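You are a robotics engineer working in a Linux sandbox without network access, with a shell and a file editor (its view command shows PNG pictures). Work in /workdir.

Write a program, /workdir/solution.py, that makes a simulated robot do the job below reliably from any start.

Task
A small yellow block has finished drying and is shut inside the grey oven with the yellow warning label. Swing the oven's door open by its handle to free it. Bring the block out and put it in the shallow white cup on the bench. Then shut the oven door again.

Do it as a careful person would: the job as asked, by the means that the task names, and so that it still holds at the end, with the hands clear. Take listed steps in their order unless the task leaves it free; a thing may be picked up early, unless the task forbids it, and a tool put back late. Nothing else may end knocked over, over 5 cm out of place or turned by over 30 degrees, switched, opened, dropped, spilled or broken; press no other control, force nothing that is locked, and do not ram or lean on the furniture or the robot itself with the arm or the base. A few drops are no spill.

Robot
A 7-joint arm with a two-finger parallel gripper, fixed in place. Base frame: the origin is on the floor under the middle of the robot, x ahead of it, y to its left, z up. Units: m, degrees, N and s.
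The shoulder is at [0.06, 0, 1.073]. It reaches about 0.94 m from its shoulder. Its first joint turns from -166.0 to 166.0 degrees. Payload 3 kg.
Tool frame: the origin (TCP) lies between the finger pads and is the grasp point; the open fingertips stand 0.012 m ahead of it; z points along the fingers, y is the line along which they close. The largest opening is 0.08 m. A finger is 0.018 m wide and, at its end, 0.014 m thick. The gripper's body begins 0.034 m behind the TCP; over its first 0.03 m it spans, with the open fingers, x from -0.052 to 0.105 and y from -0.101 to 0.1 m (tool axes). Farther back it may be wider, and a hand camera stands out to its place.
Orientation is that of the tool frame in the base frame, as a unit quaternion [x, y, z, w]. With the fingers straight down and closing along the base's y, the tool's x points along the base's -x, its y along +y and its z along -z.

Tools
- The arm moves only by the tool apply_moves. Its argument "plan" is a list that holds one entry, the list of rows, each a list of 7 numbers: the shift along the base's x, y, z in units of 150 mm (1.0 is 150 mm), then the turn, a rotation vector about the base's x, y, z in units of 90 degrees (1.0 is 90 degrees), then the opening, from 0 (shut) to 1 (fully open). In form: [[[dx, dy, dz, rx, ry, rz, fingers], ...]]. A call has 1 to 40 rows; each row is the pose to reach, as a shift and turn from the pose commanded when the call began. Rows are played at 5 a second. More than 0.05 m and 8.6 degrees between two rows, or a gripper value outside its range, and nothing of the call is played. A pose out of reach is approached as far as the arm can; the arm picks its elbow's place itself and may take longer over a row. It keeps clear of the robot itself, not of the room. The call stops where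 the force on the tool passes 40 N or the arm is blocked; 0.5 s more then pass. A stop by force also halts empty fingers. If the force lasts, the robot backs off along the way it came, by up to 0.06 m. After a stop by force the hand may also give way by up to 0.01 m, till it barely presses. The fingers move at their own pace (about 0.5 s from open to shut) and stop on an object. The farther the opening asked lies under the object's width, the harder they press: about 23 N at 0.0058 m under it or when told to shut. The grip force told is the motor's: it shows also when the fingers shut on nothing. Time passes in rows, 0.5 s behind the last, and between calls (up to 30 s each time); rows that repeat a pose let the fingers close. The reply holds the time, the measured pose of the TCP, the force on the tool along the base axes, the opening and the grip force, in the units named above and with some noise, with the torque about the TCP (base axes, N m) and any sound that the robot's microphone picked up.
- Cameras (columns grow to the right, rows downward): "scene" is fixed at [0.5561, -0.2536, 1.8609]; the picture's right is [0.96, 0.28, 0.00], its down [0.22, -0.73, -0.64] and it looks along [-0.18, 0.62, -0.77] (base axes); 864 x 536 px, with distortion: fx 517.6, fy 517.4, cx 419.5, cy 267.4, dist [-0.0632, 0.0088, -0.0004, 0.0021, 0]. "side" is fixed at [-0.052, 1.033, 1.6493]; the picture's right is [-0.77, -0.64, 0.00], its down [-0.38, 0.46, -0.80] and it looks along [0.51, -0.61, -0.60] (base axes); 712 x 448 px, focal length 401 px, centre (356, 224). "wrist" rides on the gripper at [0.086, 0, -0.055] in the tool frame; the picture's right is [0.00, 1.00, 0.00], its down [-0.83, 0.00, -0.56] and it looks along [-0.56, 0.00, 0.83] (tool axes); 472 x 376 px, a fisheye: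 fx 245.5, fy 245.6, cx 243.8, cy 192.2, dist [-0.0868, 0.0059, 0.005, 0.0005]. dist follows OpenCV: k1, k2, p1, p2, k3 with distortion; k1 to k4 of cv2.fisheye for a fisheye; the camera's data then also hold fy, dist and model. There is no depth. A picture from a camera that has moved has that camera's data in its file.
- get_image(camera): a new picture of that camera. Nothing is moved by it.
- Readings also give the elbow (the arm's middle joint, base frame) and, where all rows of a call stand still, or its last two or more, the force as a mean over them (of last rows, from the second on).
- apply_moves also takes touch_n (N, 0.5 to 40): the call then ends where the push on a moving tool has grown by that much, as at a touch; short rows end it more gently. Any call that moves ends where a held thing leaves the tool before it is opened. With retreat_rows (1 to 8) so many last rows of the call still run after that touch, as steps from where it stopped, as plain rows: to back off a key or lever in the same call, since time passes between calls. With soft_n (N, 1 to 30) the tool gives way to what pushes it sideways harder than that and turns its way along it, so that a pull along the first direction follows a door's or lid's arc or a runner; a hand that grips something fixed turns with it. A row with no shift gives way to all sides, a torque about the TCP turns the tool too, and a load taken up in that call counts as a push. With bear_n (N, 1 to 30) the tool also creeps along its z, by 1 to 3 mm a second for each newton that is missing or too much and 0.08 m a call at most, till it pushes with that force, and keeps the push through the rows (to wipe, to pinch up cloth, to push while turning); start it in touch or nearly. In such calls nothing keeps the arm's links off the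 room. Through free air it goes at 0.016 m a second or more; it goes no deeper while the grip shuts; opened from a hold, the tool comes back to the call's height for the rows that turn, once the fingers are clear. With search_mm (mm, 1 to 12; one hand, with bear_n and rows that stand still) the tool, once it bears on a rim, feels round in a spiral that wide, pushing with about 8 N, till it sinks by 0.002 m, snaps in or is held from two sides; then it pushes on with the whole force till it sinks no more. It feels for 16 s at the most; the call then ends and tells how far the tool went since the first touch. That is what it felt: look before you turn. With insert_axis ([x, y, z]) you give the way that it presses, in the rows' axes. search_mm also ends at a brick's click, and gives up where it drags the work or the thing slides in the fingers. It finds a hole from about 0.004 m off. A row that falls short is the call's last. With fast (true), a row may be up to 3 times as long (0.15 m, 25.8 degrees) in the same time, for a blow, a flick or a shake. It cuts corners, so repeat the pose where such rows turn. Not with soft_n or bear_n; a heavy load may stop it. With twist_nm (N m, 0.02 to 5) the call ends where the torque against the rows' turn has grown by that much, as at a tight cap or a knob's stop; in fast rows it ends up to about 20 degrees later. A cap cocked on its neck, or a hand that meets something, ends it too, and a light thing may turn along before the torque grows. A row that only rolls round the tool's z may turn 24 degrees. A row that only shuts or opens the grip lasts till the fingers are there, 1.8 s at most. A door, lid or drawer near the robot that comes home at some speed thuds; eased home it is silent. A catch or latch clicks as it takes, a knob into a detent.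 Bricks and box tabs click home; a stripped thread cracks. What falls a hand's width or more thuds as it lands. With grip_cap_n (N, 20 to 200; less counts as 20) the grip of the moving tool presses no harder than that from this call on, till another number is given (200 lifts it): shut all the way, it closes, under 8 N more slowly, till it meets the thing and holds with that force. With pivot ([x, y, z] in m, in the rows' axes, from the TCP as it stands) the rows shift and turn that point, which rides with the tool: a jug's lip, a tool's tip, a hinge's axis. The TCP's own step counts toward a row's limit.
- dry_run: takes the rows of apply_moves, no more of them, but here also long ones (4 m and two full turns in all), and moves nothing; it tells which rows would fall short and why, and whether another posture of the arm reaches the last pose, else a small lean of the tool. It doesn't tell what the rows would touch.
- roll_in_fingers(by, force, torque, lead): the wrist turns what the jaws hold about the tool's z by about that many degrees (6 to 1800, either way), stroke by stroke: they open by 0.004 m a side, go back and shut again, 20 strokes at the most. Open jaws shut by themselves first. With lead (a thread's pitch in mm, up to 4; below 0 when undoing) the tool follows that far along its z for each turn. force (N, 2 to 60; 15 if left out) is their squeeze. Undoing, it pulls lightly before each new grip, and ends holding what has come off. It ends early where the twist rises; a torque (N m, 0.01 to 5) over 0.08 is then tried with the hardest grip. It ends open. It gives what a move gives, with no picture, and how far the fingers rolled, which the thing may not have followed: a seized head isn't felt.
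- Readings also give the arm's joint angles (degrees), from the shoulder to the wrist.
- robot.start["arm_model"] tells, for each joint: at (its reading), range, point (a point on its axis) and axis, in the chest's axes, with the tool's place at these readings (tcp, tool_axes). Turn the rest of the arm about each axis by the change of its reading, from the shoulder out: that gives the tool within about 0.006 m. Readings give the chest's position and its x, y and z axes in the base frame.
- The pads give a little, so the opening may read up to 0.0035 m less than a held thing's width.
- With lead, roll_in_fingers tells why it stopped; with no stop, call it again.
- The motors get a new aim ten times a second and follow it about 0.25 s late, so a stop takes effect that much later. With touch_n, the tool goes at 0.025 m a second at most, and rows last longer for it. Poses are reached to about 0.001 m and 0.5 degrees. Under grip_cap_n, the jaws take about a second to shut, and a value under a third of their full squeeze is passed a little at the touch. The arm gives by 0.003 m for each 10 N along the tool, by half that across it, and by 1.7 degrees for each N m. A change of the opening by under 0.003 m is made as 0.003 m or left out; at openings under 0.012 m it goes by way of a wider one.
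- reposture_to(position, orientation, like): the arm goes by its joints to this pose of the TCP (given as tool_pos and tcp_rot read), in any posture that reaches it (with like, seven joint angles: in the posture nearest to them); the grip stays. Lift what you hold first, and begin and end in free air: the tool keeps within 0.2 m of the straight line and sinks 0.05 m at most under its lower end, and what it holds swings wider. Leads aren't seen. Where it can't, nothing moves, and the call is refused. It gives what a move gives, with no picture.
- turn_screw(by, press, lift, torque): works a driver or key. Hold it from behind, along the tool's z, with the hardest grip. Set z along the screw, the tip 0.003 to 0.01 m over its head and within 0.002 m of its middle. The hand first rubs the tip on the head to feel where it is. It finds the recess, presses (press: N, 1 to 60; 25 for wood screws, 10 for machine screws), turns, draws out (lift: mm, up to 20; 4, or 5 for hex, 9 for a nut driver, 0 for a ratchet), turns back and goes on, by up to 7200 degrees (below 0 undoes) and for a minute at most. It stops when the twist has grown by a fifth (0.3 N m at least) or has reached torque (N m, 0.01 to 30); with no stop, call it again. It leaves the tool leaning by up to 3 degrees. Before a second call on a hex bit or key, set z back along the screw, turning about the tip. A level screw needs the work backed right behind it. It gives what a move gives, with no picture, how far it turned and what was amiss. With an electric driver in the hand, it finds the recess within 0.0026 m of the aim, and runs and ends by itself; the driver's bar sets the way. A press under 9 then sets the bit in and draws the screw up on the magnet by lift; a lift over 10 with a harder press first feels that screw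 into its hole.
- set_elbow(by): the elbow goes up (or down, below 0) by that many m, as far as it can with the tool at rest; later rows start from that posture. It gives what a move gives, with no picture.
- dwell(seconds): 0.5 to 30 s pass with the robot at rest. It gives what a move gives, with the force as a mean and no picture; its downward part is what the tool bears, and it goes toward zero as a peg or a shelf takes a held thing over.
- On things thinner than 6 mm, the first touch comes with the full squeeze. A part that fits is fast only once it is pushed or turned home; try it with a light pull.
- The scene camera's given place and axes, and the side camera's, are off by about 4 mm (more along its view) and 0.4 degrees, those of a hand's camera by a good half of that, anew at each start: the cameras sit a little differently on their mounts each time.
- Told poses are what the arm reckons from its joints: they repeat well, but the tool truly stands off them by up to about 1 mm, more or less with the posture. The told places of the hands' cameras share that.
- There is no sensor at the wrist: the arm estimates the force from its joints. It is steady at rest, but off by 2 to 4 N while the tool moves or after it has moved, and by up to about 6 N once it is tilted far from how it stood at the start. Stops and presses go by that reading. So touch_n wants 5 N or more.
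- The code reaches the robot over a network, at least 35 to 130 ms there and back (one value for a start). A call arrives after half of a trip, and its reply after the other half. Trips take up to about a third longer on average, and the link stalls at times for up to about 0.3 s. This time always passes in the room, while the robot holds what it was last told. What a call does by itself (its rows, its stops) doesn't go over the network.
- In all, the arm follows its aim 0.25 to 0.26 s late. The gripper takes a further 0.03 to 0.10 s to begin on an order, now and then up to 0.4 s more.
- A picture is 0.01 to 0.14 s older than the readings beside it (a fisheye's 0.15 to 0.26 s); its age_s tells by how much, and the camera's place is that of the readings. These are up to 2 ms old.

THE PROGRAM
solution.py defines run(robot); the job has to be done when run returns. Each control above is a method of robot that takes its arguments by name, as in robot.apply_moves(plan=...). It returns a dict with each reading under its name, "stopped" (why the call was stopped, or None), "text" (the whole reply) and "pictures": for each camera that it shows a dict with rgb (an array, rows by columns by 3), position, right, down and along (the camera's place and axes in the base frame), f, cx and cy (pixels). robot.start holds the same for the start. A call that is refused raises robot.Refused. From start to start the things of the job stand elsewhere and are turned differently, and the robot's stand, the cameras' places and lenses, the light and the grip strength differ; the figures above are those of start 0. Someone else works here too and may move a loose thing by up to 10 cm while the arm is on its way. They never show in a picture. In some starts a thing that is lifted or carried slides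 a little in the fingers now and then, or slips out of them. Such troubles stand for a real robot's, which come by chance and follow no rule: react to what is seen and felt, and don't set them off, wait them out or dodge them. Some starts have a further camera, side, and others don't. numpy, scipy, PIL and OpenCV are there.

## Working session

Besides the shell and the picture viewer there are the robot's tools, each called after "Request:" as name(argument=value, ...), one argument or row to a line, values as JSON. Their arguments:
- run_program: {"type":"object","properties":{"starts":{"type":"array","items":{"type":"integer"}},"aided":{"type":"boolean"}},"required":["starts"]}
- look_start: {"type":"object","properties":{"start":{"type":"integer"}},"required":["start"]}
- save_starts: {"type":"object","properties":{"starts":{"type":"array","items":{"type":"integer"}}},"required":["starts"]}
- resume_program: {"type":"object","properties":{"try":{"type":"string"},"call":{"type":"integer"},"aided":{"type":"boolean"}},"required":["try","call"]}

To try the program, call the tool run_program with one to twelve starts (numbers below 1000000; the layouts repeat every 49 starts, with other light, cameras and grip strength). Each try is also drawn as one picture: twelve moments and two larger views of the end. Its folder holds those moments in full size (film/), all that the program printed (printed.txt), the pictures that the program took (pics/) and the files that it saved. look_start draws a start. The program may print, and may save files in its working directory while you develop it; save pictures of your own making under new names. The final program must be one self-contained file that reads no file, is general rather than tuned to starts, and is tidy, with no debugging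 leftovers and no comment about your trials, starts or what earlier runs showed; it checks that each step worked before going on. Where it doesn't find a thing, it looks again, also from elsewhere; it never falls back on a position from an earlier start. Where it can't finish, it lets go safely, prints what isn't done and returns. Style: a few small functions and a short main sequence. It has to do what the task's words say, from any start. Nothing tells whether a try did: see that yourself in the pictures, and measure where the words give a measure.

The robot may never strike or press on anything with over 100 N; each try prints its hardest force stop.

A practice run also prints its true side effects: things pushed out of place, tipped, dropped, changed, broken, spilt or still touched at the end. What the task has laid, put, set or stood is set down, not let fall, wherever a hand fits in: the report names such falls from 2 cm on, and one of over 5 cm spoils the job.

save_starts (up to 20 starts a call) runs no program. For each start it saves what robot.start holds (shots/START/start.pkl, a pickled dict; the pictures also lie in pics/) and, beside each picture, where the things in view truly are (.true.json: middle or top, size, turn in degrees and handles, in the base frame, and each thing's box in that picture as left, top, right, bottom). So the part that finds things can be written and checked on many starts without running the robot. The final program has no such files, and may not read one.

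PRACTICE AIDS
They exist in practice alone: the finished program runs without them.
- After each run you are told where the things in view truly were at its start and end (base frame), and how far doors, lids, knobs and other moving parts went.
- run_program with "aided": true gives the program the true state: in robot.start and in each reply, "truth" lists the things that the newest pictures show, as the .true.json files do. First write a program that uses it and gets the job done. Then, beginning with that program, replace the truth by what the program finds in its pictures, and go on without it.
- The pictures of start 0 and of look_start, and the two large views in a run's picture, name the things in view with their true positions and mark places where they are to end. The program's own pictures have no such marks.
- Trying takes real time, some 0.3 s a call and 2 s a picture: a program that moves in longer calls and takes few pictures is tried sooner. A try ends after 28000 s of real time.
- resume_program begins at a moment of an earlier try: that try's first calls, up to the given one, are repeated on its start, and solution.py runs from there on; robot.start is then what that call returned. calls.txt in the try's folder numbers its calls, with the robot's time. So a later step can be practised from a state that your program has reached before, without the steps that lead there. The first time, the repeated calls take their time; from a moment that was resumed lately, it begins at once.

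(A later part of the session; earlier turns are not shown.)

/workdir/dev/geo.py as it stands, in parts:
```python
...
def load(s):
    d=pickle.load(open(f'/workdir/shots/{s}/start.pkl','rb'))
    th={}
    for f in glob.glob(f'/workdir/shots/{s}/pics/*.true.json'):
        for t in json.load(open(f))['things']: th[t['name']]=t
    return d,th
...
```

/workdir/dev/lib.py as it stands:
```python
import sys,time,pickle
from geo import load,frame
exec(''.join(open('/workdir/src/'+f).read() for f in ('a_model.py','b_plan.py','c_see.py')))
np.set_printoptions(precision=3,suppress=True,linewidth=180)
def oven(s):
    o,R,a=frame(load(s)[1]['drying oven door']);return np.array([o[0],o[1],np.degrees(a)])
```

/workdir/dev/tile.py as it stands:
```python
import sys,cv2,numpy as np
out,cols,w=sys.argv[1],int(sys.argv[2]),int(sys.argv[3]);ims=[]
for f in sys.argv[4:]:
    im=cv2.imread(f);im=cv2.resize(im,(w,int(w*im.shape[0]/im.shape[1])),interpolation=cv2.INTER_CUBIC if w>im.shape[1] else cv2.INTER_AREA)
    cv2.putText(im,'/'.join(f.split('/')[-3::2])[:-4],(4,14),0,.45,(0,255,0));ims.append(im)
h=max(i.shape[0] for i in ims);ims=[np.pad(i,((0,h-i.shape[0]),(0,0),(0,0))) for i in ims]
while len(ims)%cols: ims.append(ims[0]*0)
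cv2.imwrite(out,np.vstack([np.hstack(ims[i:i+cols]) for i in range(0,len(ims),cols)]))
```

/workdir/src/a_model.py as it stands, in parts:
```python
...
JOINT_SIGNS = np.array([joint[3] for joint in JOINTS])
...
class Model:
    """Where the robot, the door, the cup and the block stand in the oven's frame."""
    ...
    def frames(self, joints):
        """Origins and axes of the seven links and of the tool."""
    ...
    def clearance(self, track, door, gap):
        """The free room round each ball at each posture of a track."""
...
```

```bash
cd /workdir; cut -c1-230 runs/020_start8/trace.txt; echo; cut -c1-230 runs/020_start2/trace.txt
```

```text
0 plan ('a place to look from', (np.float64(0.1), [-0.098, 0.24, -29.911, 38.876, 36.154, 1.505], [-9, -23, 4, 118, -5, 72, 25])) 0.3s
4 spot_door (np.float64(0.0), (array([ 0.001, -0.005, -0.194]), np.float64(0.07097278811803075)), 'believed 0.0') 0.1s
4 plan ('a place to look from', (np.float64(0.2), [-0.548, 0.24, 29.292, 38.195, 34.981, -1.868], [-2, -20, -16, 113, 7, 74, -46])) 0.3s
8 spot_door (np.float64(-1.2), (array([ 0.003, -0.005,  0.23 ]), np.float64(0.06184544555877872)), 'believed 0.0') 0.1s
8 find_oven [ 0.61  -0.261 -0.385] 4.9s
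8 plan ('a place to look from', (np.float64(0.2), [-0.134, 0.36, 23.569, 71.363, 33.607, 1.176], [19, -6, 8, 120, 2, 80, 3])) 0.3s
12 spot_cup [-0.052  0.49   0.845] 0.1s
12 plan ('swing the door', (np.float64(1.1), [105.0, 1.178, 27.067, 27.364, 27.34, 9.59, 8.947, 4.074], [5, -27, 7, 130, 2, 50, 2])) 3.4s
29 pull_handle ('Fmax 5', 0.04) 4.8s
29 plan ('a place to look from', (np.float64(0.1), [-0.982, 0.24, 80.908, 37.513, 34.784, 1.593], [68, -49, -76, 77, -32, 112, -98])) 0.3s
34 spot_door (np.float64(105.6), (array([  0.002,  -0.001, 104.622]), np.float64(0.05752652018350226)), 'believed 105.0') 0.2s
34 plan ('a place to look from', (np.float64(0.4), [-1.0, 0.3, 2.017, 32.862, 26.947, -0.326], [49, -30, -49, 129, -30, 43, 14])) 0.3s
41 spot_block (array([0.103, 0.295, 1.032]), 32, array([0.05 , 0.035, 0.025])) 0.1s
41 plan ('a place to look from', (np.float64(0.5), [0.604, 0.16, -5.675, 47.14, 20.916, -2.252], [75, -18, -70, 139, -135, 28, -52])) 0.3s
48 spot_block (array([0.105, 0.298, 1.032]), 31, array([0.05 , 0.035, 0.025])) 0.1s
48 plan ('take the block', (np.float64(4.5), [-0.178, 53.25, 1.49, 8.0, 0.004], [81, -47, -93, 140, -62, 4, -178])) 1.6s
56 spot_block (array([0.102, 0.298, 1.032]), 31, array([0.05 , 0.035, 0.025])) 0.1s
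60 take_block ('Fmax 4', 0.0342) 2.3s
60 plan ('set the block down', None) 2.8s
60 plan ('set the block down', (np.float64(1.2), [-0.124, 0.1, -94.218, -2.066], [80, 37, -85, 148, -28, 32, -65])) 1.3s
  STOP 67 apply_moves 6 stopped in row 6: the force on the tool changed by as much as was asked; the commanded pose now lies on the ro [1.5, -0.8, 1.5] 0.0336
  STOP 68 apply_moves 6 stopped in row 3: the force on the tool changed by as much as was asked; the commanded pose now lies on the ro [2.0, -0.3, 1.4] 0.0336
70 put_block ('Fmax 3', 0.0437) 6.3s
71 plan ('a place to look from', (np.float64(0.2), [-0.62, 0.22, 38.448, 71.117, 34.733, 3.977], [83, 14, -99, 140, 1, 51, -60])) 0.3s
75 spot_cup None 0.1s
75 spot_block (array([-0.124,  0.09 ,  0.812]), 87, array([0.05 , 0.035, 0.025])) 0.1s
75 plan ('take the block', (np.float64(0.5), [-1.594, 0.0, -0.206, 90.0, 0.005], [69, 56, -93, 139, 64, 67, 28])) 1.6s
81 spot_block (array([-0.127,  0.09 ,  0.812]), 86, array([0.05 , 0.035, 0.025])) 0.1s
85 take_block ('Fmax 4', 0.0344) 2.1s
85 plan ('set the block down', (np.float64(1.5), [-0.052, 0.49, -41.51, 1.099], [99, 52, -82, 122, 59, 64, 29])) 1.2s
  STOP 86 reposture_to None the held thing left the tool; the commanded pose is now the measured one [0.7, -1.9, 0.0] 0.0
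86 put_block TROUBLE the arm was stopped on its way: the held thing left the tool; the commanded pose is now the measured one
87 plan ('a place to look from', (np.float64(0.2), [-0.914, 0.3, -2.133, 32.403, 26.924, -0.76], [98, 49, -120, 127, 61, 60, -41])) 0.3s
91 spot_block None 0.0s
91 plan ('a place to look from', (np.float64(0.1), [-0.638, 0.3, 1.666, 32.943, 25.77, -0.734], [104, 53, -119, 127, 63, 61, -37])) 0.3s
95 spot_block None 0.0s
95 plan ('a place to look from', (np.float64(0.1), [-0.753, 0.36, 11.577, 72.194, 32.202, 0.451], [111, 53, -106, 116, 45, 100, -20])) 0.3s
99 spot_block (array([-0.134,  0.104,  0.812]), 97, array([0.05 , 0.035, 0.025])) 0.1s
99 plan ('a place to look from', (np.float64(0.2), [-0.363, 0.22, -22.186, 67.655, 31.95, 2.223], [72, 50, -97, 136, 50, 74, -38])) 0.3s
103 spot_cup None 0.1s
103 spot_block (array([-0.133,  0.106,  0.812]), 98, array([0.05 , 0.035, 0.025])) 0.1s
103 plan ('take the block', (np.float64(0.4), [2.268, 0.0, -0.49, 90.0, 0.005], [72, 64, -96, 141, 69, 73, 16])) 1.7s
109 spot_block (array([-0.134,  0.106,  0.812]), 99, array([0.05 , 0.035, 0.025])) 0.1s
113 take_block ('Fmax 4', 0.0342) 2.4s
113 plan ('set the block down', (np.float64(1.4), [-0.052, 0.49, -31.345, 1.116], [100, 58, -84, 122, 64, 68, 16])) 1.4s
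117 spot_cup None 0.1s
117 plan ('a place to look from', (np.float64(0.1), [-0.521, 0.36, -11.307, 73.305, 33.558, -0.351], [112, 42, -103, 115, 44, 96, 8])) 0.4s
121 spot_cup None 0.1s
121 plan ('a place to look from', (np.float64(0.1), [-0.192, 0.36, -24.08, 74.097, 35.149, -0.849], [97, 36, -123, 131, 26, 91, -16])) 0.4s
125 spot_cup [-0.054  0.492  0.845] 0.1s
125 plan ('set the block down', (np.float64(1.5), [-0.054, 0.492, -0.127, 1.049], [99, 50, -81, 123, 58, 62, -12])) 1.4s
129 spot_cup None 0.1s
129 plan ('a place to look from', (np.float64(0.1), [-0.891, 0.36, 3.466, 73.062, 33.408, 0.079], [113, 40, -102, 115, 38, 95, -5])) 0.4s
133 spot_cup None 0.1s
133 plan ('a place to look from', (np.float64(0.1), [-0.613, 0.36, -18.539, 74.372, 34.533, -0.531], [97, 36, -123, 131, 24, 91, -21])) 0.3s
137 spot_cup [-0.054  0.492  0.845] 0.1s
137 plan ('set the block down', (np.float64(1.5), [-0.054, 0.492, 2.412, 1.079], [99, 49, -81, 123, 57, 62, -14])) 1.4s
141 spot_cup [-0.053  0.489  0.845] 0.1s
  STOP 143 apply_moves 6 stopped in row 10: the force on the tool changed by as much as was asked; the commanded pose now lies on the r [0.8, -0.6, 0.6] 0.0342
  STOP 144 apply_moves 6 stopped in row 3: the force on the tool changed by as much as was asked; the commanded pose now lies on the ro [0.5, -1.3, 0.3] 0.0342
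146 put_block ('Fmax 4', 0.0431) 21.5s
147 plan ('a place to look from', (np.float64(0.1), [-0.847, 0.22, 0.76, 65.495, 26.466, 2.467], [101, 46, -85, 121, 52, 67, -12])) 0.4s
151 spot_cup [-0.053  0.489  0.845] 0.1s
151 spot_block (array([-0.063,  0.488,  0.822]), -1, array([0.05 , 0.025, 0.035])) 0.1s
151 plan ('swing the door', (np.float64(1.7), [1.5, 1.178, 37.372, 43.831, 41.152, 7.46, 14.015, 20.599], [-67, 13, 3, 76, 2, 128, -176])) 4.0s
  STOP 172 apply_moves 8 stopped in row 9: the force on the tool changed by as much as was asked; the commanded pose now lies on the ro [-4.9, 2.4, 0.2] 0.012
174 pull_handle ('Fmax 6', 0.04) 6.4s
174 plan ('a place to look from', (np.float64(0.2), [-0.871, 0.24, -23.153, 36.289, 32.385, 1.513], [-94, -65, 48, 119, 56, 90, -27])) 0.4s
  REFUSED 176 reposture_to it found no way there; nothing moved
cpu 94 calls 185

0 plan ('a place to look from', (np.float64(0.1), [-0.694, 0.24, -32.21, 37.012, 33.689, -0.46], [40, 10, -21, 82, -12, 78, 54])) 0.3s
4 spot_door (np.float64(-2.4), (array([ 0.005,  0.003, -0.236]), np.float64(0.06649359599495629)), 'believed 0.0') 0.1s
4 plan ('a place to look from', (np.float64(0.2), [-0.932, 0.24, 29.381, 38.366, 35.119, -1.899], [30, 3, -23, 91, 7, 71, -22])) 0.3s
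8 spot_door (np.float64(-2.0), (array([ 0.007,  0.002, -0.454]), np.float64(0.06774469005690466)), 'believed 0.0') 0.1s
8 find_oven [ 0.76  -0.011 -0.277] 4.9s
8 plan ('a place to look from', (np.float64(0.2), [0.655, 0.36, -16.191, 72.958, 32.793, -0.875], [62, 25, -7, 94, -55, 58, -77])) 0.3s
12 spot_cup [-0.084  0.466  0.845] 0.1s
12 plan ('swing the door', (np.float64(1.0), [105.0, 1.178, 39.365, 36.626, 38.69, 13.109, 5.867, 3.196], [48, 10, -18, 97, -15, 37, 27])) 3.4s
30 pull_handle ('Fmax 7', 0.0398) 5.4s
30 plan ('a place to look from', (np.float64(0.1), [-1.0, 0.24, 79.577, 36.701, 33.629, 1.343], [84, -41, -75, 89, -21, 95, -74])) 0.3s
35 spot_door (np.float64(106.2), (array([  0.004,  -0.001, 104.814]), np.float64(0.05868039978840408)), 'believed 105.0') 0.2s
35 plan ('a place to look from', (np.float64(0.4), [0.418, 0.3, -10.663, 44.07, 30.491, -3.199], [75, 16, -57, 111, -102, 29, -53])) 0.3s
39 spot_block (array([0.203, 0.206, 1.032]), 57, array([0.05 , 0.035, 0.025])) 0.1s
39 plan ('a place to look from', (np.float64(0.5), [0.81, 0.16, -3.392, 51.567, 21.237, -2.465], [25, 39, -18, 83, -66, 9, -96])) 0.3s
45 spot_block (array([0.253, 0.189, 1.032]), 65, array([0.05 , 0.035, 0.025])) 0.1s
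45 plan ('draw the block forward', (np.float64(6.5), [-27.042, 72.284, 176.807, 0.08, -0.2, 0.063, 0.497], [29, 9, -11, 122, -106, 44, -52])) 2.7s
  STOP 50 apply_moves 5 stopped in row 7: the force on the tool changed by as much as was asked; the commanded pose now lies on the ro [2.0, 1.2, 1.0] 0.08
53 stroke ('Fmax 5', 0.08) 2.2s
53 plan ('a place to look from', (np.float64(0.3), [0.238, 0.16, -3.224, 46.935, 20.459, -1.898], [18, 30, -9, 92, -104, 13, -64])) 0.4s
58 spot_block (array([0.255, 0.181, 1.032]), 62, array([0.05 , 0.035, 0.025])) 0.1s
58 plan ('draw the block forward', (np.float64(6.7), [-27.015, 72.096, 176.954, 0.08, -0.192, 0.088, 0.505], [26, 8, -9, 123, -107, 44, -52])) 2.7s
  STOP 63 apply_moves 5 stopped in row 7: the force on the tool changed by as much as was asked; the commanded pose now lies on the ro [2.5, 0.3, 0.7] 0.08
66 stroke ('Fmax 7', 0.08) 2.3s
66 plan ('a place to look from', (np.float64(0.3), [0.877, 0.16, -3.553, 46.782, 20.353, -1.994], [15, 29, -5, 93, -106, 14, -64])) 0.3s
70 spot_block (array([0.158, 0.18 , 1.032]), 63, array([0.05 , 0.035, 0.025])) 0.1s
70 plan ('draw the block forward', (np.float64(0.6), [-15.893, 63.8, 179.993, 0.049, 0.029, -0.037, 1.0], [28, 10, -16, 118, -106, 25, -56])) 2.9s
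  STOP 77 apply_moves 5 stopped in row 7: the force on the tool changed by as much as was asked; the commanded pose now lies on the ro [0.8, 0.9, -0.4] 0.0488
80 stroke ('Fmax 4', 0.0488) 1.9s
81 plan ('a place to look from', (np.float64(0.1), [0.709, 0.16, -9.17, 47.47, 27.596, -2.493], [28, 17, -12, 112, -117, 29, -46])) 0.3s
85 spot_block (array([0.158, 0.182, 1.032]), 63, array([0.05 , 0.035, 0.025])) 0.1s
85 plan ('draw the block forward', (np.float64(0.6), [-17.32, 64.096, 179.749, 0.07, 0.035, -0.032, 1.0], [31, 9, -19, 119, -106, 26, -56])) 2.7s
  STOP 91 apply_moves 5 stopped in row 7: the force on the tool changed by as much as was asked; the commanded pose now lies on the ro [2.4, 1.0, -0.2] 0.0698
94 stroke ('Fmax 5', 0.0698) 1.8s
95 plan ('a place to look from', (np.float64(0.1), [1.0, 0.16, -8.937, 47.136, 27.954, -2.642], [31, 17, -14, 112, -118, 29, -44])) 0.4s
99 spot_block (array([0.159, 0.182, 1.032]), 63, array([0.05 , 0.035, 0.025])) 0.1s
99 plan ('a place to look from', (np.float64(0.4), [-0.572, 0.26, 0.94, 71.188, 32.861, -0.696], [-33, 19, 2, 103, -8, 70, -28])) 0.4s
106 spot_card [-0.171 -0.322  0.261] 0.1s
106 plan ('slide the card', (np.float64(1.8), [19.568, 0.298], [-97, 50, 64, 118, -60, 34, 2])) 1.6s
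  STOP 112 apply_moves 5 stopped in row 5: the force on the tool changed by as much as was asked; the commanded pose now lies on the ro [0.0, 1.4, 0.9] 0.0601
114 plan ('a place to look from', (np.float64(0.2), [-0.618, 0.26, -5.44, 71.842, 31.795, -0.803], [-103, 42, 80, 110, -44, 82, 1])) 0.4s
119 plan ('a place to look from', (np.float64(0.1), [-0.642, 0.26, -2.847, 68.253, 31.039, 0.185], [-90, 44, 73, 101, -45, 80, -2])) 0.4s
123 spot_card [-0.251 -0.321 -0.189] 0.1s
123 plan ('slide the card', (np.float64(1.2), [10.382, 0.741], [-96, 42, 66, 117, -49, 65, -3])) 1.6s
  STOP 129 apply_moves 5 stopped in row 5: the force on the tool changed by as much as was asked; the commanded pose now lies on the ro [-0.3, 0.9, 1.2] 0.0601
131 plan ('a place to look from', (np.float64(0.1), [-0.382, 0.26, -1.617, 68.814, 30.279, 0.165], [-87, 38, 67, 101, -39, 76, -6])) 0.4s
cpu 67 calls 137
```

View /workdir/runs/020_start8/film.png

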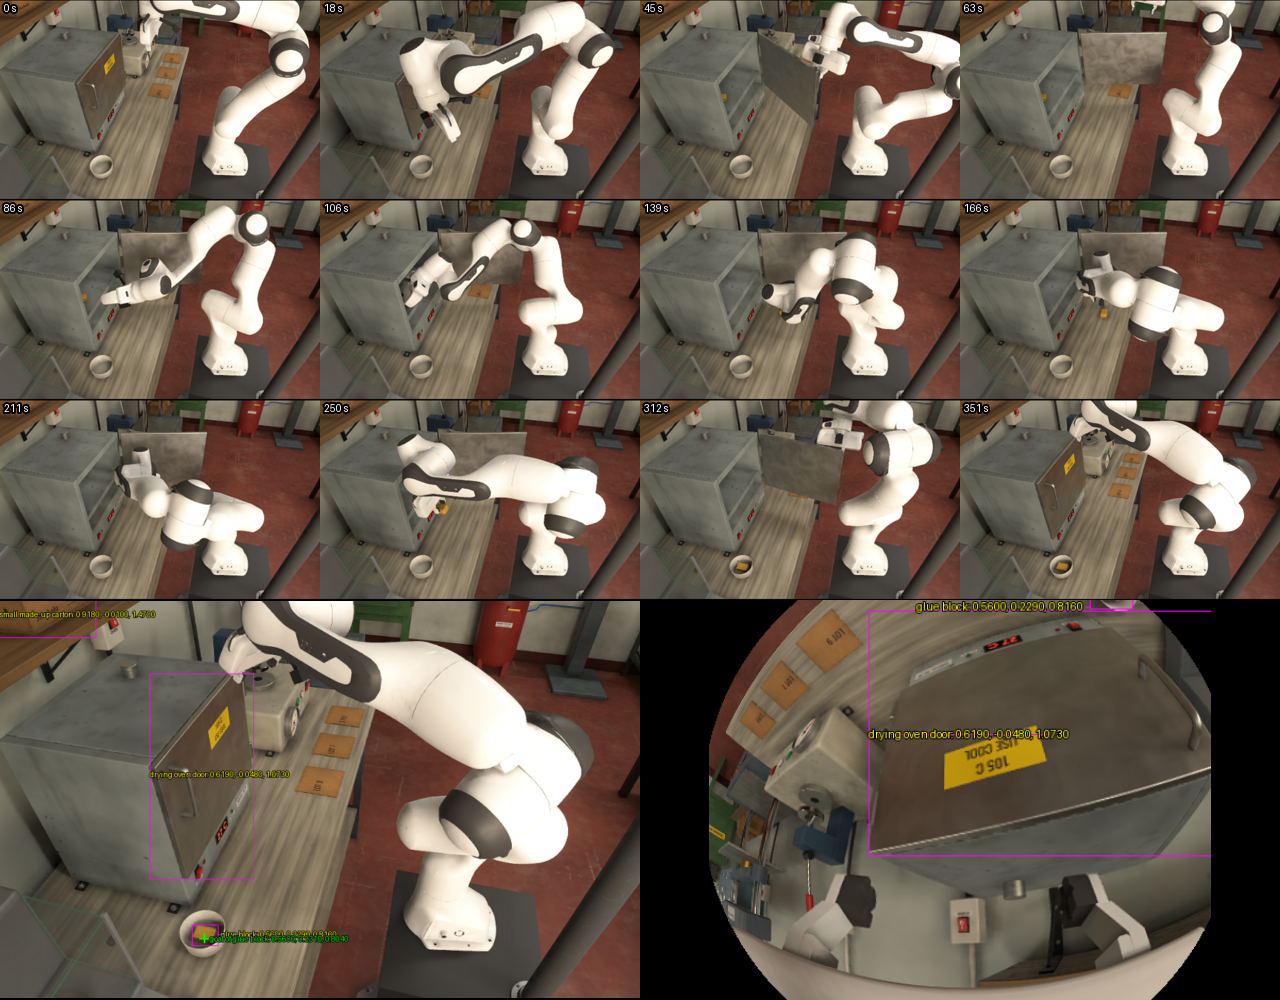

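```bash
cd /workdir; cat > dev/calls.py <<'E'
import sys,pickle,numpy as np
np.set_printoptions(precision=4,suppress=True,linewidth=200)
L=pickle.load(open(f'/workdir/runs/{sys.argv[1]}/log.pkl','rb'))
for i in range(int(sys.argv[2]),min(len(L),int(sys.argv[3])+1)):
    n,k,o,_=L[i]
    if n=='get_image': print(i,n);continue
    if 'refused' in o: print(i,'REFUSED',np.round(k.get('like',0)));continue
    x=''
    if n=='reposture_to': x='like %s got %s'%(np.round(k['like']).astype(int),np.round(o['joint angles']).astype(int))
    if n=='apply_moves': r=np.array(k['plan'][0]);x='rows %d last %s g%.2f t%s q %s'%(len(r),(r[-1,:3]*150).round(1),r[-1,6],k.get('touch_n'),np.round(o['joint angles']).astype(int))
    print(i,n[:5],np.array(o['tool_pos']),o['ft_force'],o['gripper_width'],x,(o.get('stopped') or '')[:30])
E
python3 dev/calls.py 020_start8 172 190; python3 dev/calls.py 020_start2 48 53;python3 dev/calls.py 020_start2 62 66; python3 dev/calls.py 020_start2 76 80; python3 dev/calls.py 020_start2 90 93
```

```text
172 apply [0.5784 0.1203 1.1775] [-4.9, 2.4, 0.2] 0.012 rows 11 last [20.  -0.1  0. ] g0.00 t8 q [-80 -82  58 135  97  86 -60] stopped in row 9: the force on
173 apply [0.5784 0.1203 1.1775] [-2.1, -0.7, 0.2] 0.04 rows 3 last [0. 0. 0.] g0.50 tNone q [-80 -82  58 135  97  85 -60] 
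174 apply [0.5352 0.1014 1.2307] [1.3, 0.5, -0.5] 0.04 rows 7 last [-42.9 -17.   52.6] g0.50 tNone q [-79 -81  48 136  89  91 -60] 
175 apply [0.5355 0.1013 1.2307] [1.5, 0.6, -0.5] 0.0801 rows 3 last [0. 0. 0.] g1.00 tNone q [-79 -81  48 136  89  91 -60] 
176 REFUSED [-79. -77.  39. 132.  78.  92. -48.]
177 apply [0.4988 0.0707 1.3042] [-0.3, 0.4, -0.9] 0.0801 rows 4 last [-36.5 -31.1  73.8] g1.00 tNone q [-82 -80  38 132  80  95 -49] 
178 repos [ 0.5039 -0.003   1.2851] [0.5, -0.2, 0.4] 0.0801 like [-85 -71  42 127  64  91 -39] got [-59 -52  38 129  44  70 -26] 
179 repos [ 0.4981 -0.0984  1.2725] [1.0, 0.8, 1.3] 0.0801 like [-78 -54  41 128  49  76 -26] got [-74 -51  39 128  45  73 -24] 
180 repos [ 0.4984 -0.0834  1.3267] [-0.1, 0.6, -1.5] 0.0801 like [-87 -61  40 120  52  84 -27] got [-69 -49  36 122  37  72 -17] 
181 repos [ 0.5007 -0.0804  1.3253] [0.1, -1.6, -0.9] 0.0801 like [-79 -54  40 120  43  79 -22] got [-70 -49  37 121  36  74 -17] 
182 repos [ 0.5035 -0.0672  1.3169] [-0.9, -2.7, 0.2] 0.0801 like [-86 -61  42 120  50  85 -25] got [-66 -48  37 122  33  72 -13] 
183 repos [ 0.4967 -0.08    1.3075] [-1.2, -1.1, 0.5] 0.0801 like [-78 -53  40 121  41  81 -18] got [-73 -50  39 121  38  78 -16] 
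184 repos [ 0.5003 -0.0829  1.3155] [0.0, -2.2, -2.1] 0.0801 like [-87 -59  42 119  49  85 -23] got [-70 -48  38 121  35  74 -13] 
48 repos [0.6986 0.1252 1.0666] [3.5, 0.8, -1.8] 0.08 like [  29    9  -11  122 -106   44  -52] got [  30    9  -12  122 -106   44  -52] 
49 apply [0.9757 0.1237 1.0661] [1.4, 1.2, -0.5] 0.08 rows 27 last [276.9  -1.3  -0.5] g1.00 t15 q [ 12  64  -3  40 -75  36 -94] 
50 apply [0.9758 0.124  1.0589] [2.0, 1.2, 1.0] 0.08 rows 7 last [  0.   0. -12.] g1.00 t5 q [ 12  64  -4  40 -76  36 -93] stopped in row 7: the force on
51 apply [0.8828 0.1246 1.0576] [3.2, 0.8, -2.3] 0.08 rows 13 last [-93.6   0.4  -1. ] g1.00 tNone q [ 21  39 -12  80 -92  34 -69] 
52 apply [0.8826 0.1244 1.0655] [2.0, 1.0, -3.0] 0.08 rows 1 last [0.  0.  8.5] g1.00 tNone q [ 21  38 -12  80 -91  34 -70] 
53 apply [0.6984 0.1262 1.0668] [4.0, 1.1, -1.9] 0.08 rows 10 last [-183.6    0.9    0.6] g1.00 tNone q [  31    9  -13  122 -106   44  -52] 
62 apply [0.9773 0.1159 1.0652] [3.6, 0.7, -1.3] 0.08 rows 27 last [277.6  -3.   -0.3] g1.00 t15 q [ 10  64   1  39 -79  37 -94] 
63 apply [0.977  0.1161 1.0589] [2.5, 0.3, 0.7] 0.08 rows 7 last [  0.   0. -12.] g1.00 t5 q [ 10  64   0  40 -79  37 -93] stopped in row 7: the force on
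64 apply [0.8799 0.1171 1.0588] [5.2, 1.3, 4.1] 0.08 rows 13 last [-96.4   1.6  -1. ] g1.00 tNone q [ 18  38  -8  82 -96  34 -67] 
65 apply [0.8799 0.1176 1.0638] [1.7, 0.3, -2.8] 0.08 rows 1 last [0.  0.  7.2] g1.00 tNone q [ 18  37  -8  82 -95  34 -69] 
66 apply [0.6989 0.1184 1.0663] [3.3, 0.7, -1.0] 0.08 rows 10 last [-180.9    1.     2.2] g1.00 tNone q [  26    8   -8  123 -107   44  -52] 
76 apply [0.9026 0.134  1.0632] [1.3, 1.7, -2.1] 0.0488 rows 18 last [189.7  -0.5  -0.4] g0.61 t15 q [ 15  41  -9  75 -78  20 -86] 
77 apply [0.9026 0.134  1.0577] [0.8, 0.9, -0.4] 0.0488 rows 7 last [  0.   0. -12.] g0.61 t5 q [ 16  42 -10  75 -79  19 -84] stopped in row 7: the force on
78 apply [0.8105 0.1342 1.0562] [3.2, 2.3, -1.9] 0.0488 rows 13 last [-92.6   0.1  -1. ] g0.61 tNone q [ 23  26 -15  98 -97  20 -65] 
79 apply [0.8107 0.1342 1.0644] [1.7, 1.2, -2.4] 0.0488 rows 1 last [0.  0.  8.2] g0.61 tNone q [ 22  25 -15  98 -95  20 -67] 
80 apply [0.7128 0.1349 1.0643] [3.5, 0.7, -1.3] 0.0488 rows 5 last [-97.5   0.4  -0. ] g0.61 tNone q [  27   10  -14  118 -106   26  -56] 
90 apply [0.8995 0.1254 1.0649] [1.6, 1.1, -1.5] 0.0698 rows 18 last [190.6  -0.7   0.4] g0.88 t15 q [ 17  41 -12  77 -78  19 -84] 
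91 apply [0.8996 0.1262 1.0576] [2.4, 1.0, -0.2] 0.0698 rows 7 last [  0.   0. -12.] g0.88 t5 q [ 17  41 -12  76 -78  19 -83] stopped in row 7: the force on
92 apply [0.8063 0.1265 1.056 ] [2.6, 0.8, -0.5] 0.0698 rows 13 last [-93.7   0.2  -1. ] g0.88 tNone q [ 25  25 -18  99 -97  20 -64] 
93 apply [0.8055 0.1263 1.0646] [2.6, 1.0, -2.3] 0.0698 rows 1 last [0.  0.  8.5] g0.88 tNone q [ 25  24 -18 100 -95  20 -66] 
```

```bash
cd /workdir; cat > dev/dev.py <<'E'
from lib import *
import glob
m=Model(np.array([.06,0,1.073]));D=[]
for f in sorted(glob.glob('/workdir/runs/*/log.pkl')):
    if int(f.split('/')[-2][:3])<int(sys.argv[1]): continue
    L=pickle.load(open(f,'rb'));q=None
    for n,k,o,_ in L:
        if n=='reposture_to' and 'like' in k: D.append((f.split('/')[-2],q,np.array(k['like']),np.array(o.get('joint angles',[999]*7))))
        q=np.array(o['joint angles']) if 'joint angles' in o else q
pickle.dump(D,open('dev.pkl','wb'))
e=np.array([np.abs(d[2]-d[3]).max() for d in D]);print(len(D),np.percentile(e,[50,90,95,99]))
for d,x in zip(D,e):
    if x>9: print(d[0],d[1].round().astype(int),d[2].round().astype(int),(d[3]-d[2]).round().astype(int) if x<500 else 'REFUSED','elbow',m.frames(d[2])[0][3].round(2),'clr %.0f'%(1000*m.clearance(d[2][None],0.,.08).min()))
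E
cd dev; python3 dev.py 0
```

```text
Traceback (most recent call last):
  File "/workdir/dev/dev.py", line 7, in <module>
    for n,k,o,_ in L:
        ^^^^^^^
ValueError: not enough values to unpack (expected 4, got 2)
```

```bash
cd /workdir/dev; python3 dev.py 8
```

```text
1026 [ 1.857  4.594  6.396 15.676]
008_start2 [ 63 -69 -61 112 -13 108 -86] [ 62 -46 -52 106   1  90 -56] [-17  13   5  -1  14   3 -12] elbow [ 0.03 -0.2   1.33] clr 88
009_start10 [  61  -53  -80   71  -29  131 -126] [  59  -52  -75   73  -25  120 -108] [-3 10 -9  1  9 -3 -8] elbow [ 0.01 -0.24  1.29] clr 88
009_start10 [  56  -42  -84   74  -16  117 -115] [ 56 -50 -70  75 -21 110 -89] [ -6  15 -11   1  16  -3 -11] elbow [-0.   -0.23  1.3 ] clr 88
009_start15 [ 60 -65 -63 107 -15 111 -90] [ 61 -45 -53 101  -4  91 -59] [-11  10   2   0  11   1  -9] elbow [ 0.02 -0.2   1.33] clr 88
009_start6 [ 36 -54  51 112  41 104  84] [ 34 -59  56  87  39 122  66] REFUSED elbow [-0.18 -0.08  1.27] clr 67
009_start8 [  48  -64  -63   90  -33  131 -115] [ 45 -61 -55  93 -30 116 -95] [-15  19  -5   2  15  -7 -16] elbow [-0.07 -0.23  1.27] clr 88
009_start8 [  30  -42  -61   95  -15  109 -111] [ 42 -57 -48  97 -28 101 -75] [-21  17   0   2  19  -7 -16] elbow [-0.07 -0.2   1.29] clr 88
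009_start8 [ 21 -40 -48  98  -9  94 -91] [ 43 -54 -48 107 -25  90 -54] [-15  12   3   1  14  -5 -11] elbow [-0.06 -0.2   1.3 ] clr 88
010_start21 [ 100  -48  -93   67  -16  127 -119] [ 94 -43 -75  73 -16 110 -84] [-3 10 -8  0 10 -1 -7] elbow [ 0.16 -0.19  1.32] clr 88
010_start27 [ 32   7  -3  91 -11  55  23] [ 39   2 -15 105 -16  38  27] [-9  0 10  0 -1  0  0] elbow [0.15 0.04 1.39] clr 88
011_start30 [ 60   0  -4  92  18  78 -63] [ 55  -1  16  87  10 103 -33] [ 11   0 -11   0   0   0   0] elbow [0.08 0.07 1.39] clr 88
011_start32 [ 42   9  -6 102 -37  35 -41] [ 48   6 -19 101 -26  31 -22] [-9  0 10  0 -2  0  2] elbow [0.16 0.07 1.38] clr 88
011_start36 [ 56 -69 -52 123 -12 107 -84] [ 58 -59 -49 116  -9  95 -65] [-11  10   2   0   9  -1 -10] elbow [-0.01 -0.24  1.28] clr 88
011_start36 [ 47 -49 -47 116   1  94 -75] [ 61 -48 -47 109  -6  83 -46] [-16  11   5   0  14   1 -11] elbow [ 0.02 -0.2   1.32] clr 88
011_start38 [ 31   6   2  87 -16  61  27] [ 39   2 -15 105 -17  38  28] [-13   0  13   0  -1   0   0] elbow [0.15 0.04 1.39] clr 88
012_start40 [-13  11  29  93  -6  94  -3] [-29  -1  36 100  12  85 -13] [10  0 -9  0  0  0  0] elbow [0.14 0.01 1.39] clr 88
020_start2 [ 76 -17 -51  98 -50  72 -67] [ 81  -2 -52 126 -77  54 -58] [-9  1  9  0  1  0  0] elbow [0.13 0.03 1.39] clr 88
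020_start2 [  29   17  -13  112 -118   29  -44] [ 22  -2   1 118 -88  40 -53] [ 10   0 -10   0   0   0   0] elbow [0.13 0.03 1.39] clr 88
020_start8 [  52  -59  -68   83  -36  132 -129] [  50  -56  -69   74  -41  123 -116] [ -5  13 -11   2  13  -7  -9] elbow [-0.04 -0.24  1.27] clr 88
020_start8 [  45  -43  -81   76  -27  116 -125] [  59  -52  -71   74  -36  119 -105] [ -5  13 -10   2  13  -6  -9] elbow [ 0.01 -0.24  1.29] clr 88
020_start8 [ 68 -48 -76  77 -31 112 -99] [ 58 -48 -61  87 -23  97 -77] [-13  16  -4   1  18  -4 -13] elbow [ 0.01 -0.21  1.32] clr 88
020_start8 [ 37 -33 -56 100   2  82 -72] [ 43 -47 -49 111  -5  71 -43] [-14  10   5   0  14   0 -10] elbow [-0.04 -0.18  1.33] clr 88
020_start8 [-79 -81  48 136  89  91 -60] [-79 -77  39 132  78  92 -48] REFUSED elbow [0.05 0.3  1.21] clr 88
020_start8 [-82 -80  38 132  80  95 -49] [-85 -71  42 127  64  91 -39] [ 26  19  -4   3 -20 -21  13] elbow [0.09 0.28 1.23] clr 88
020_start8 [-74 -51  39 128  45  73 -24] [-87 -61  40 120  52  84 -27] [ 19  12  -4   2 -15 -12  11] elbow [0.1  0.25 1.28] clr 88
020_start8 [-70 -49  37 121  36  74 -17] [-86 -61  42 120  50  85 -25] [ 20  13  -5   2 -17 -12  12] elbow [0.1  0.25 1.28] clr 88
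020_start8 [-73 -50  39 121  38  78 -16] [-87 -59  42 119  49  85 -23] [ 17  11  -4   2 -14 -11  10] elbow [0.1  0.24 1.29] clr 88
```

```bash
cd /workdir/dev; cat > dev2.py <<'E'
from lib import *
D=[d for d in pickle.load(open('dev.pkl','rb')) if d[3][0]<900]
m=Model(np.array([.06,0,1.073]))
Q0=np.array([d[1] for d in D]);Q=np.array([d[2] for d in D]);G=np.array([d[3] for d in D])
pl,ax=m.frames(Q);h=ax[:,:7,:,2]*JOINT_SIGNS[:,None];J=np.concatenate([np.cross(h,pl[:,7:]-pl[:,:7]),.3*h],-1)
N=np.linalg.svd(J.swapaxes(1,2))[2][:,-1];N*=np.sign(N[:,2:3])
dr=((G-Q)*N).sum(1)
A=np.c_[N,N*Q/100];w=np.linalg.lstsq(A,dr,rcond=None)[0];print(w,dr.std(),(dr-A@w).std())
A=np.c_[N,N*Q/100,(N*(Q0-Q)).sum(1)];w=np.linalg.lstsq(A,dr,rcond=None)[0];print(w,dr.std(),(dr-A@w).std())
for lo in range(-90,90,10):
    k=(Q[:,1]>=lo)&(Q[:,1]<lo+10)
    if k.any(): print(lo,k.sum(),np.percentile(abs(dr[k]),[50,90,100]))
for i in np.flatnonzero((Q[:,1]<-42))[:60]: print(Q[i].round().astype(int),'%.0f'%dr[i],'elbow',pl[i,3].round(2),'got',m.frames(G[i])[0][3].round(2),'wrist',pl[i,5].round(2))
E
python3 dev2.py
```

```text
[ -1.444   7.173  -0.148  37.507   1.903  22.723   7.405  -4.582  -9.446  -3.339 -42.324  -8.441 -40.973   2.951] 5.269719377736643 4.066225176207404
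[ -0.528   6.682   0.765  29.005   2.629  26.38    7.25   -2.881 -11.6    -3.534 -44.502 -12.098 -40.689   3.887   0.122] 5.269719377736643 3.9019867665628944
-80 1 [44.632 44.632 44.632]
-70 6 [18.9   33.482 33.51 ]
-60 18 [10.81  28.033 36.979]
-50 31 [ 3.763 24.233 30.265]
-40 37 [ 2.954  8.689 13.81 ]
-30 71 [1.406 4.676 6.539]
-20 81 [2.023 4.358 6.88 ]
-10 112 [ 3.026  6.894 15.696]
0 210 [ 3.668  7.903 18.597]
10 211 [2.168 5.28  8.792]
20 135 [2.041 4.771 6.327]
30 42 [2.303 4.255 5.637]
40 39 [3.736 6.14  7.322]
50 26 [2.026 4.204 6.471]
60 4 [1.904 3.628 3.89 ]
[ 62 -46 -52 106   1  90 -56] 29 elbow [ 0.03 -0.2   1.33] got [ 0.02 -0.13  1.37] wrist [ 0.39 -0.18  1.48]
[  59  -52  -75   73  -25  120 -108] -18 elbow [ 0.01 -0.24  1.29] got [ 0.01 -0.22  1.31] wrist [ 0.24 -0.5   1.47]
[ 56 -50 -70  75 -21 110 -89] -28 elbow [-0.   -0.23  1.3 ] got [ 0.01 -0.18  1.34] wrist [ 0.24 -0.47  1.5 ]
[ 53 -45 -66  89 -19  96 -67] -14 elbow [ 0.   -0.21  1.32] got [ 0.01 -0.18  1.34] wrist [ 0.31 -0.38  1.49]
[ 61 -45 -53 101  -4  91 -59] 21 elbow [ 0.02 -0.2   1.33] got [ 0.02 -0.15  1.36] wrist [ 0.38 -0.21  1.5 ]
[ 45 -61 -55  93 -30 116 -95] -34 elbow [-0.07 -0.23  1.27] got [-0.06 -0.15  1.33] wrist [ 0.19 -0.41  1.49]
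[ 42 -57 -48  97 -28 101 -75] -37 elbow [-0.07 -0.2   1.29] got [-0.07 -0.11  1.35] wrist [ 0.2  -0.34  1.53]
[ 43 -54 -48 107 -25  90 -54] 27 elbow [-0.06 -0.2   1.3 ] got [-0.06 -0.13  1.35] wrist [ 0.27 -0.29  1.5 ]
[ 43 -51 -48 118 -22  79 -32] 4 elbow [-0.05 -0.19  1.31] got [-0.05 -0.18  1.32] wrist [ 0.32 -0.23  1.45]
[ 94 -43 -75  73 -16 110 -84] -18 elbow [ 0.16 -0.19  1.32] got [ 0.15 -0.16  1.34] wrist [ 0.49 -0.24  1.52]
[ 63 -44 -51 103   1  90 -56] 3 elbow [ 0.03 -0.19  1.34] got [ 0.03 -0.18  1.34] wrist [ 0.39 -0.17  1.5 ]
[ 57 -48 -60 103  -8  98 -74] -2 elbow [ 0.01 -0.21  1.32] got [ 0.01 -0.21  1.32] wrist [ 0.36 -0.28  1.46]
[ 98 -44 -19 141  -9  52 -15] -3 elbow [ 0.11 -0.16  1.35] got [ 0.12 -0.16  1.35] wrist [0.16 0.23 1.37]
[ 58 -59 -49 116  -9  95 -65] 20 elbow [-0.01 -0.24  1.28] got [-0.03 -0.19  1.32] wrist [ 0.34 -0.21  1.45]
[ 61 -48 -47 109  -6  83 -46] 26 elbow [ 0.02 -0.2   1.32] got [-0.   -0.14  1.36] wrist [ 0.37 -0.15  1.49]
[-71 -52  55 129  76  60 -44] -7 elbow [0.05 0.23 1.31] got [0.04 0.21 1.32] wrist [0.41 0.08 1.36]
[-80 -67  62 133  94  54 -53] 7 elbow [0.09 0.28 1.23] got [0.08 0.27 1.25] wrist [0.42 0.09 1.3 ]
[-79 -47  61 124  83  52 -51] -7 elbow [0.09 0.21 1.32] got [0.08 0.2  1.33] wrist [0.45 0.05 1.34]
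[-89 -58  69 127 100  44 -60] 6 elbow [0.13 0.25 1.27] got [0.12 0.24 1.28] wrist [0.47 0.06 1.29]
[ 57 -43 -55 100  -5  91 -66] 16 elbow [ 0.02 -0.19  1.34] got [ 0.01 -0.15  1.36] wrist [ 0.37 -0.24  1.5 ]
[  96  -48  -74   73  -35  122 -119] -4 elbow [ 0.16 -0.21  1.3 ] got [ 0.16 -0.2   1.31] wrist [ 0.5  -0.25  1.5 ]
[ 90 -43 -65  81 -34 110 -99] -10 elbow [ 0.14 -0.19  1.33] got [ 0.12 -0.17  1.34] wrist [ 0.47 -0.17  1.54]
[ 87 -45 -59  95 -30  99 -77] -4 elbow [ 0.12 -0.2   1.33] got [ 0.12 -0.19  1.33] wrist [ 0.46 -0.11  1.5 ]
[ 84 -47 -53 109 -26  87 -55] 5 elbow [ 0.1  -0.2   1.32] got [ 0.1  -0.19  1.33] wrist [ 0.43 -0.05  1.47]
[105 -48 -38 113  -5  87 -49] 3 elbow [ 0.16 -0.17  1.33] got [ 0.15 -0.17  1.34] wrist [0.32 0.14 1.51]
[ 63 -60 -65  96 -19 112 -87] -6 elbow [ 0.01 -0.26  1.26] got [ 0.01 -0.25  1.28] wrist [ 0.35 -0.38  1.43]
[ 71 -50 -69  92 -17 106 -81] -2 elbow [ 0.06 -0.24  1.3 ] got [ 0.06 -0.23  1.3 ] wrist [ 0.41 -0.32  1.45]
[  50  -56  -69   74  -41  123 -116] -25 elbow [-0.04 -0.24  1.27] got [-0.03 -0.2   1.31] wrist [ 0.16 -0.51  1.48]
[  59  -52  -71   74  -36  119 -105] -24 elbow [ 0.01 -0.24  1.29] got [ 0.01 -0.2   1.33] wrist [ 0.24 -0.47  1.5 ]
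[ 68 -49 -76  77 -32 112 -98] -1 elbow [ 0.05 -0.24  1.3 ] got [ 0.05 -0.24  1.3 ] wrist [ 0.34 -0.43  1.47]
[ 58 -48 -61  87 -23  97 -77] -30 elbow [ 0.01 -0.21  1.32] got [ 0.02 -0.15  1.36] wrist [ 0.32 -0.35  1.52]
[ 43 -47 -49 111  -5  71 -43] 24 elbow [-0.04 -0.18  1.33] got [-0.04 -0.12  1.36] wrist [ 0.32 -0.25  1.47]
[ 39 -49 -45 124  -8  68 -25] -0 elbow [-0.06 -0.17  1.32] got [-0.06 -0.17  1.32] wrist [ 0.32 -0.2   1.42]
[ 36 -52 -41 137 -12  66  -6] 4 elbow [-0.08 -0.17  1.32] got [-0.08 -0.16  1.32] wrist [ 0.31 -0.14  1.37]
[ 44 -47 -47 147 -48  40  -2] 2 elbow [-0.03 -0.18  1.33] got [-0.04 -0.17  1.33] wrist [ 0.35 -0.09  1.28]
[ 42 -65 -45 164 -67  39 -16] 5 elbow [-0.1  -0.22  1.26] got [-0.1  -0.21  1.27] wrist [ 0.27 -0.07  1.23]
[ 47 -61 -49 163 -92  39 -25] 3 elbow [-0.06 -0.23  1.27] got [-0.07 -0.22  1.28] wrist [ 0.29 -0.06  1.22]
[  52  -57  -53  162 -117   38  -35] 3 elbow [-0.03 -0.23  1.29] got [-0.03 -0.22  1.29] wrist [ 0.31 -0.05  1.2 ]
[  74  -44  -87  150  -84   -3 -151] 1 elbow [ 0.08 -0.23  1.31] got [ 0.08 -0.23  1.31] wrist [ 0.39 -0.1   1.1 ]
[  81  -47  -93  140  -62    4 -178] -1 elbow [ 0.1  -0.24  1.29] got [ 0.1  -0.25  1.28] wrist [ 0.44 -0.13  1.11]
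[  82  -42  -84  152  -58   -1 -155] -0 elbow [ 0.11 -0.22  1.31] got [ 0.11 -0.22  1.31] wrist [ 0.39 -0.04  1.11]
[-85 -71  42 127  64  91 -39] 45 elbow [0.09 0.28 1.23] got [-0.    0.21  1.32] wrist [0.35 0.06 1.43]
[-78 -54  41 128  49  76 -26] -7 elbow [0.07 0.22 1.31] got [0.05 0.21 1.32] wrist [ 0.35 -0.02  1.43]
[-87 -61  40 120  52  84 -27] -31 elbow [0.1  0.25 1.28] got [0.04 0.2  1.33] wrist [0.35 0.01 1.47]
[-79 -54  40 120  43  79 -22] -14 elbow [0.07 0.23 1.31] got [0.04 0.2  1.33] wrist [0.36 0.01 1.47]
[-86 -61  42 120  50  85 -25] -33 elbow [0.1  0.25 1.28] got [0.03 0.19 1.33] wrist [0.36 0.03 1.47]
[-78 -53  40 121  41  81 -18] -7 elbow [0.07 0.22 1.32] got [0.05 0.21 1.32] wrist [0.36 0.   1.46]
[-87 -59  42 119  49  85 -23] -29 elbow [0.1  0.24 1.29] got [0.04 0.2  1.33] wrist [0.36 0.01 1.47]
```

```bash
cd /workdir; cd runs/020_start8/pics; python3 ../../../dev/tile.py /workdir/dev/t.png 4 472 048_wrist.png 056_wrist.png 081_wrist.png 117_wrist.png 121_wrist.png 129_wrist.png 141_wrist.png 151_wrist.png
```

```text
[ WARN:0@0.012] global loadsave.cpp:275 findDecoder imread_('048_wrist.png'): can't open/read file: check file path/integrity
Traceback (most recent call last):
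  File "/workdir/runs/020_start8/pics/../../../dev/tile.py", line 4, in <module>
    im=cv2.imread(f);im=cv2.resize(im,(w,int(w*im.shape[0]/im.shape[1])),interpolation=cv2.INTER_CUBIC if w>im.shape[1] else cv2.INTER_AREA)
                                               ^^^^^^^^
AttributeError: 'NoneType' object has no attribute 'shape'
```

View /workdir/dev/t.png

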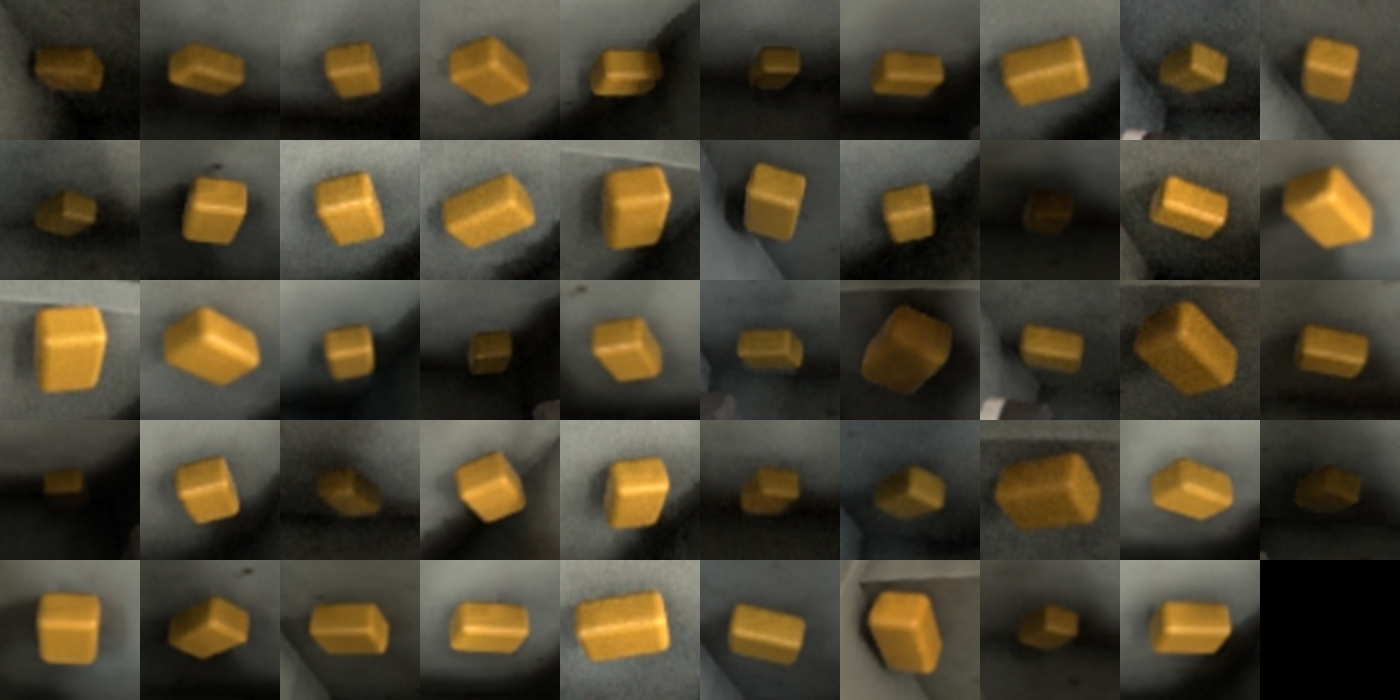

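```bash
cd /workdir; cd runs/020_start8/pics; ls *.png | tr '\n' ' '; python3 /workdir/dev/tile.py /workdir/dev/t.png 4 472 $(ls *wrist.png | sed -n '7,9p;15,21p;22,23p')
```

```text
000_scene.png 000_side.png 000_wrist.png 005_wrist.png 010_wrist.png 015_wrist.png 044_wrist.png 053_wrist.png 062_wrist.png 072_wrist.png 096_wrist.png 103_wrist.png 115_wrist.png 120_wrist.png 124_wrist.png 129_wrist.png 136_wrist.png 145_wrist.png 150_wrist.png 154_wrist.png 159_wrist.png 163_wrist.png 168_wrist.png 172_wrist.png 184_wrist.png 
```

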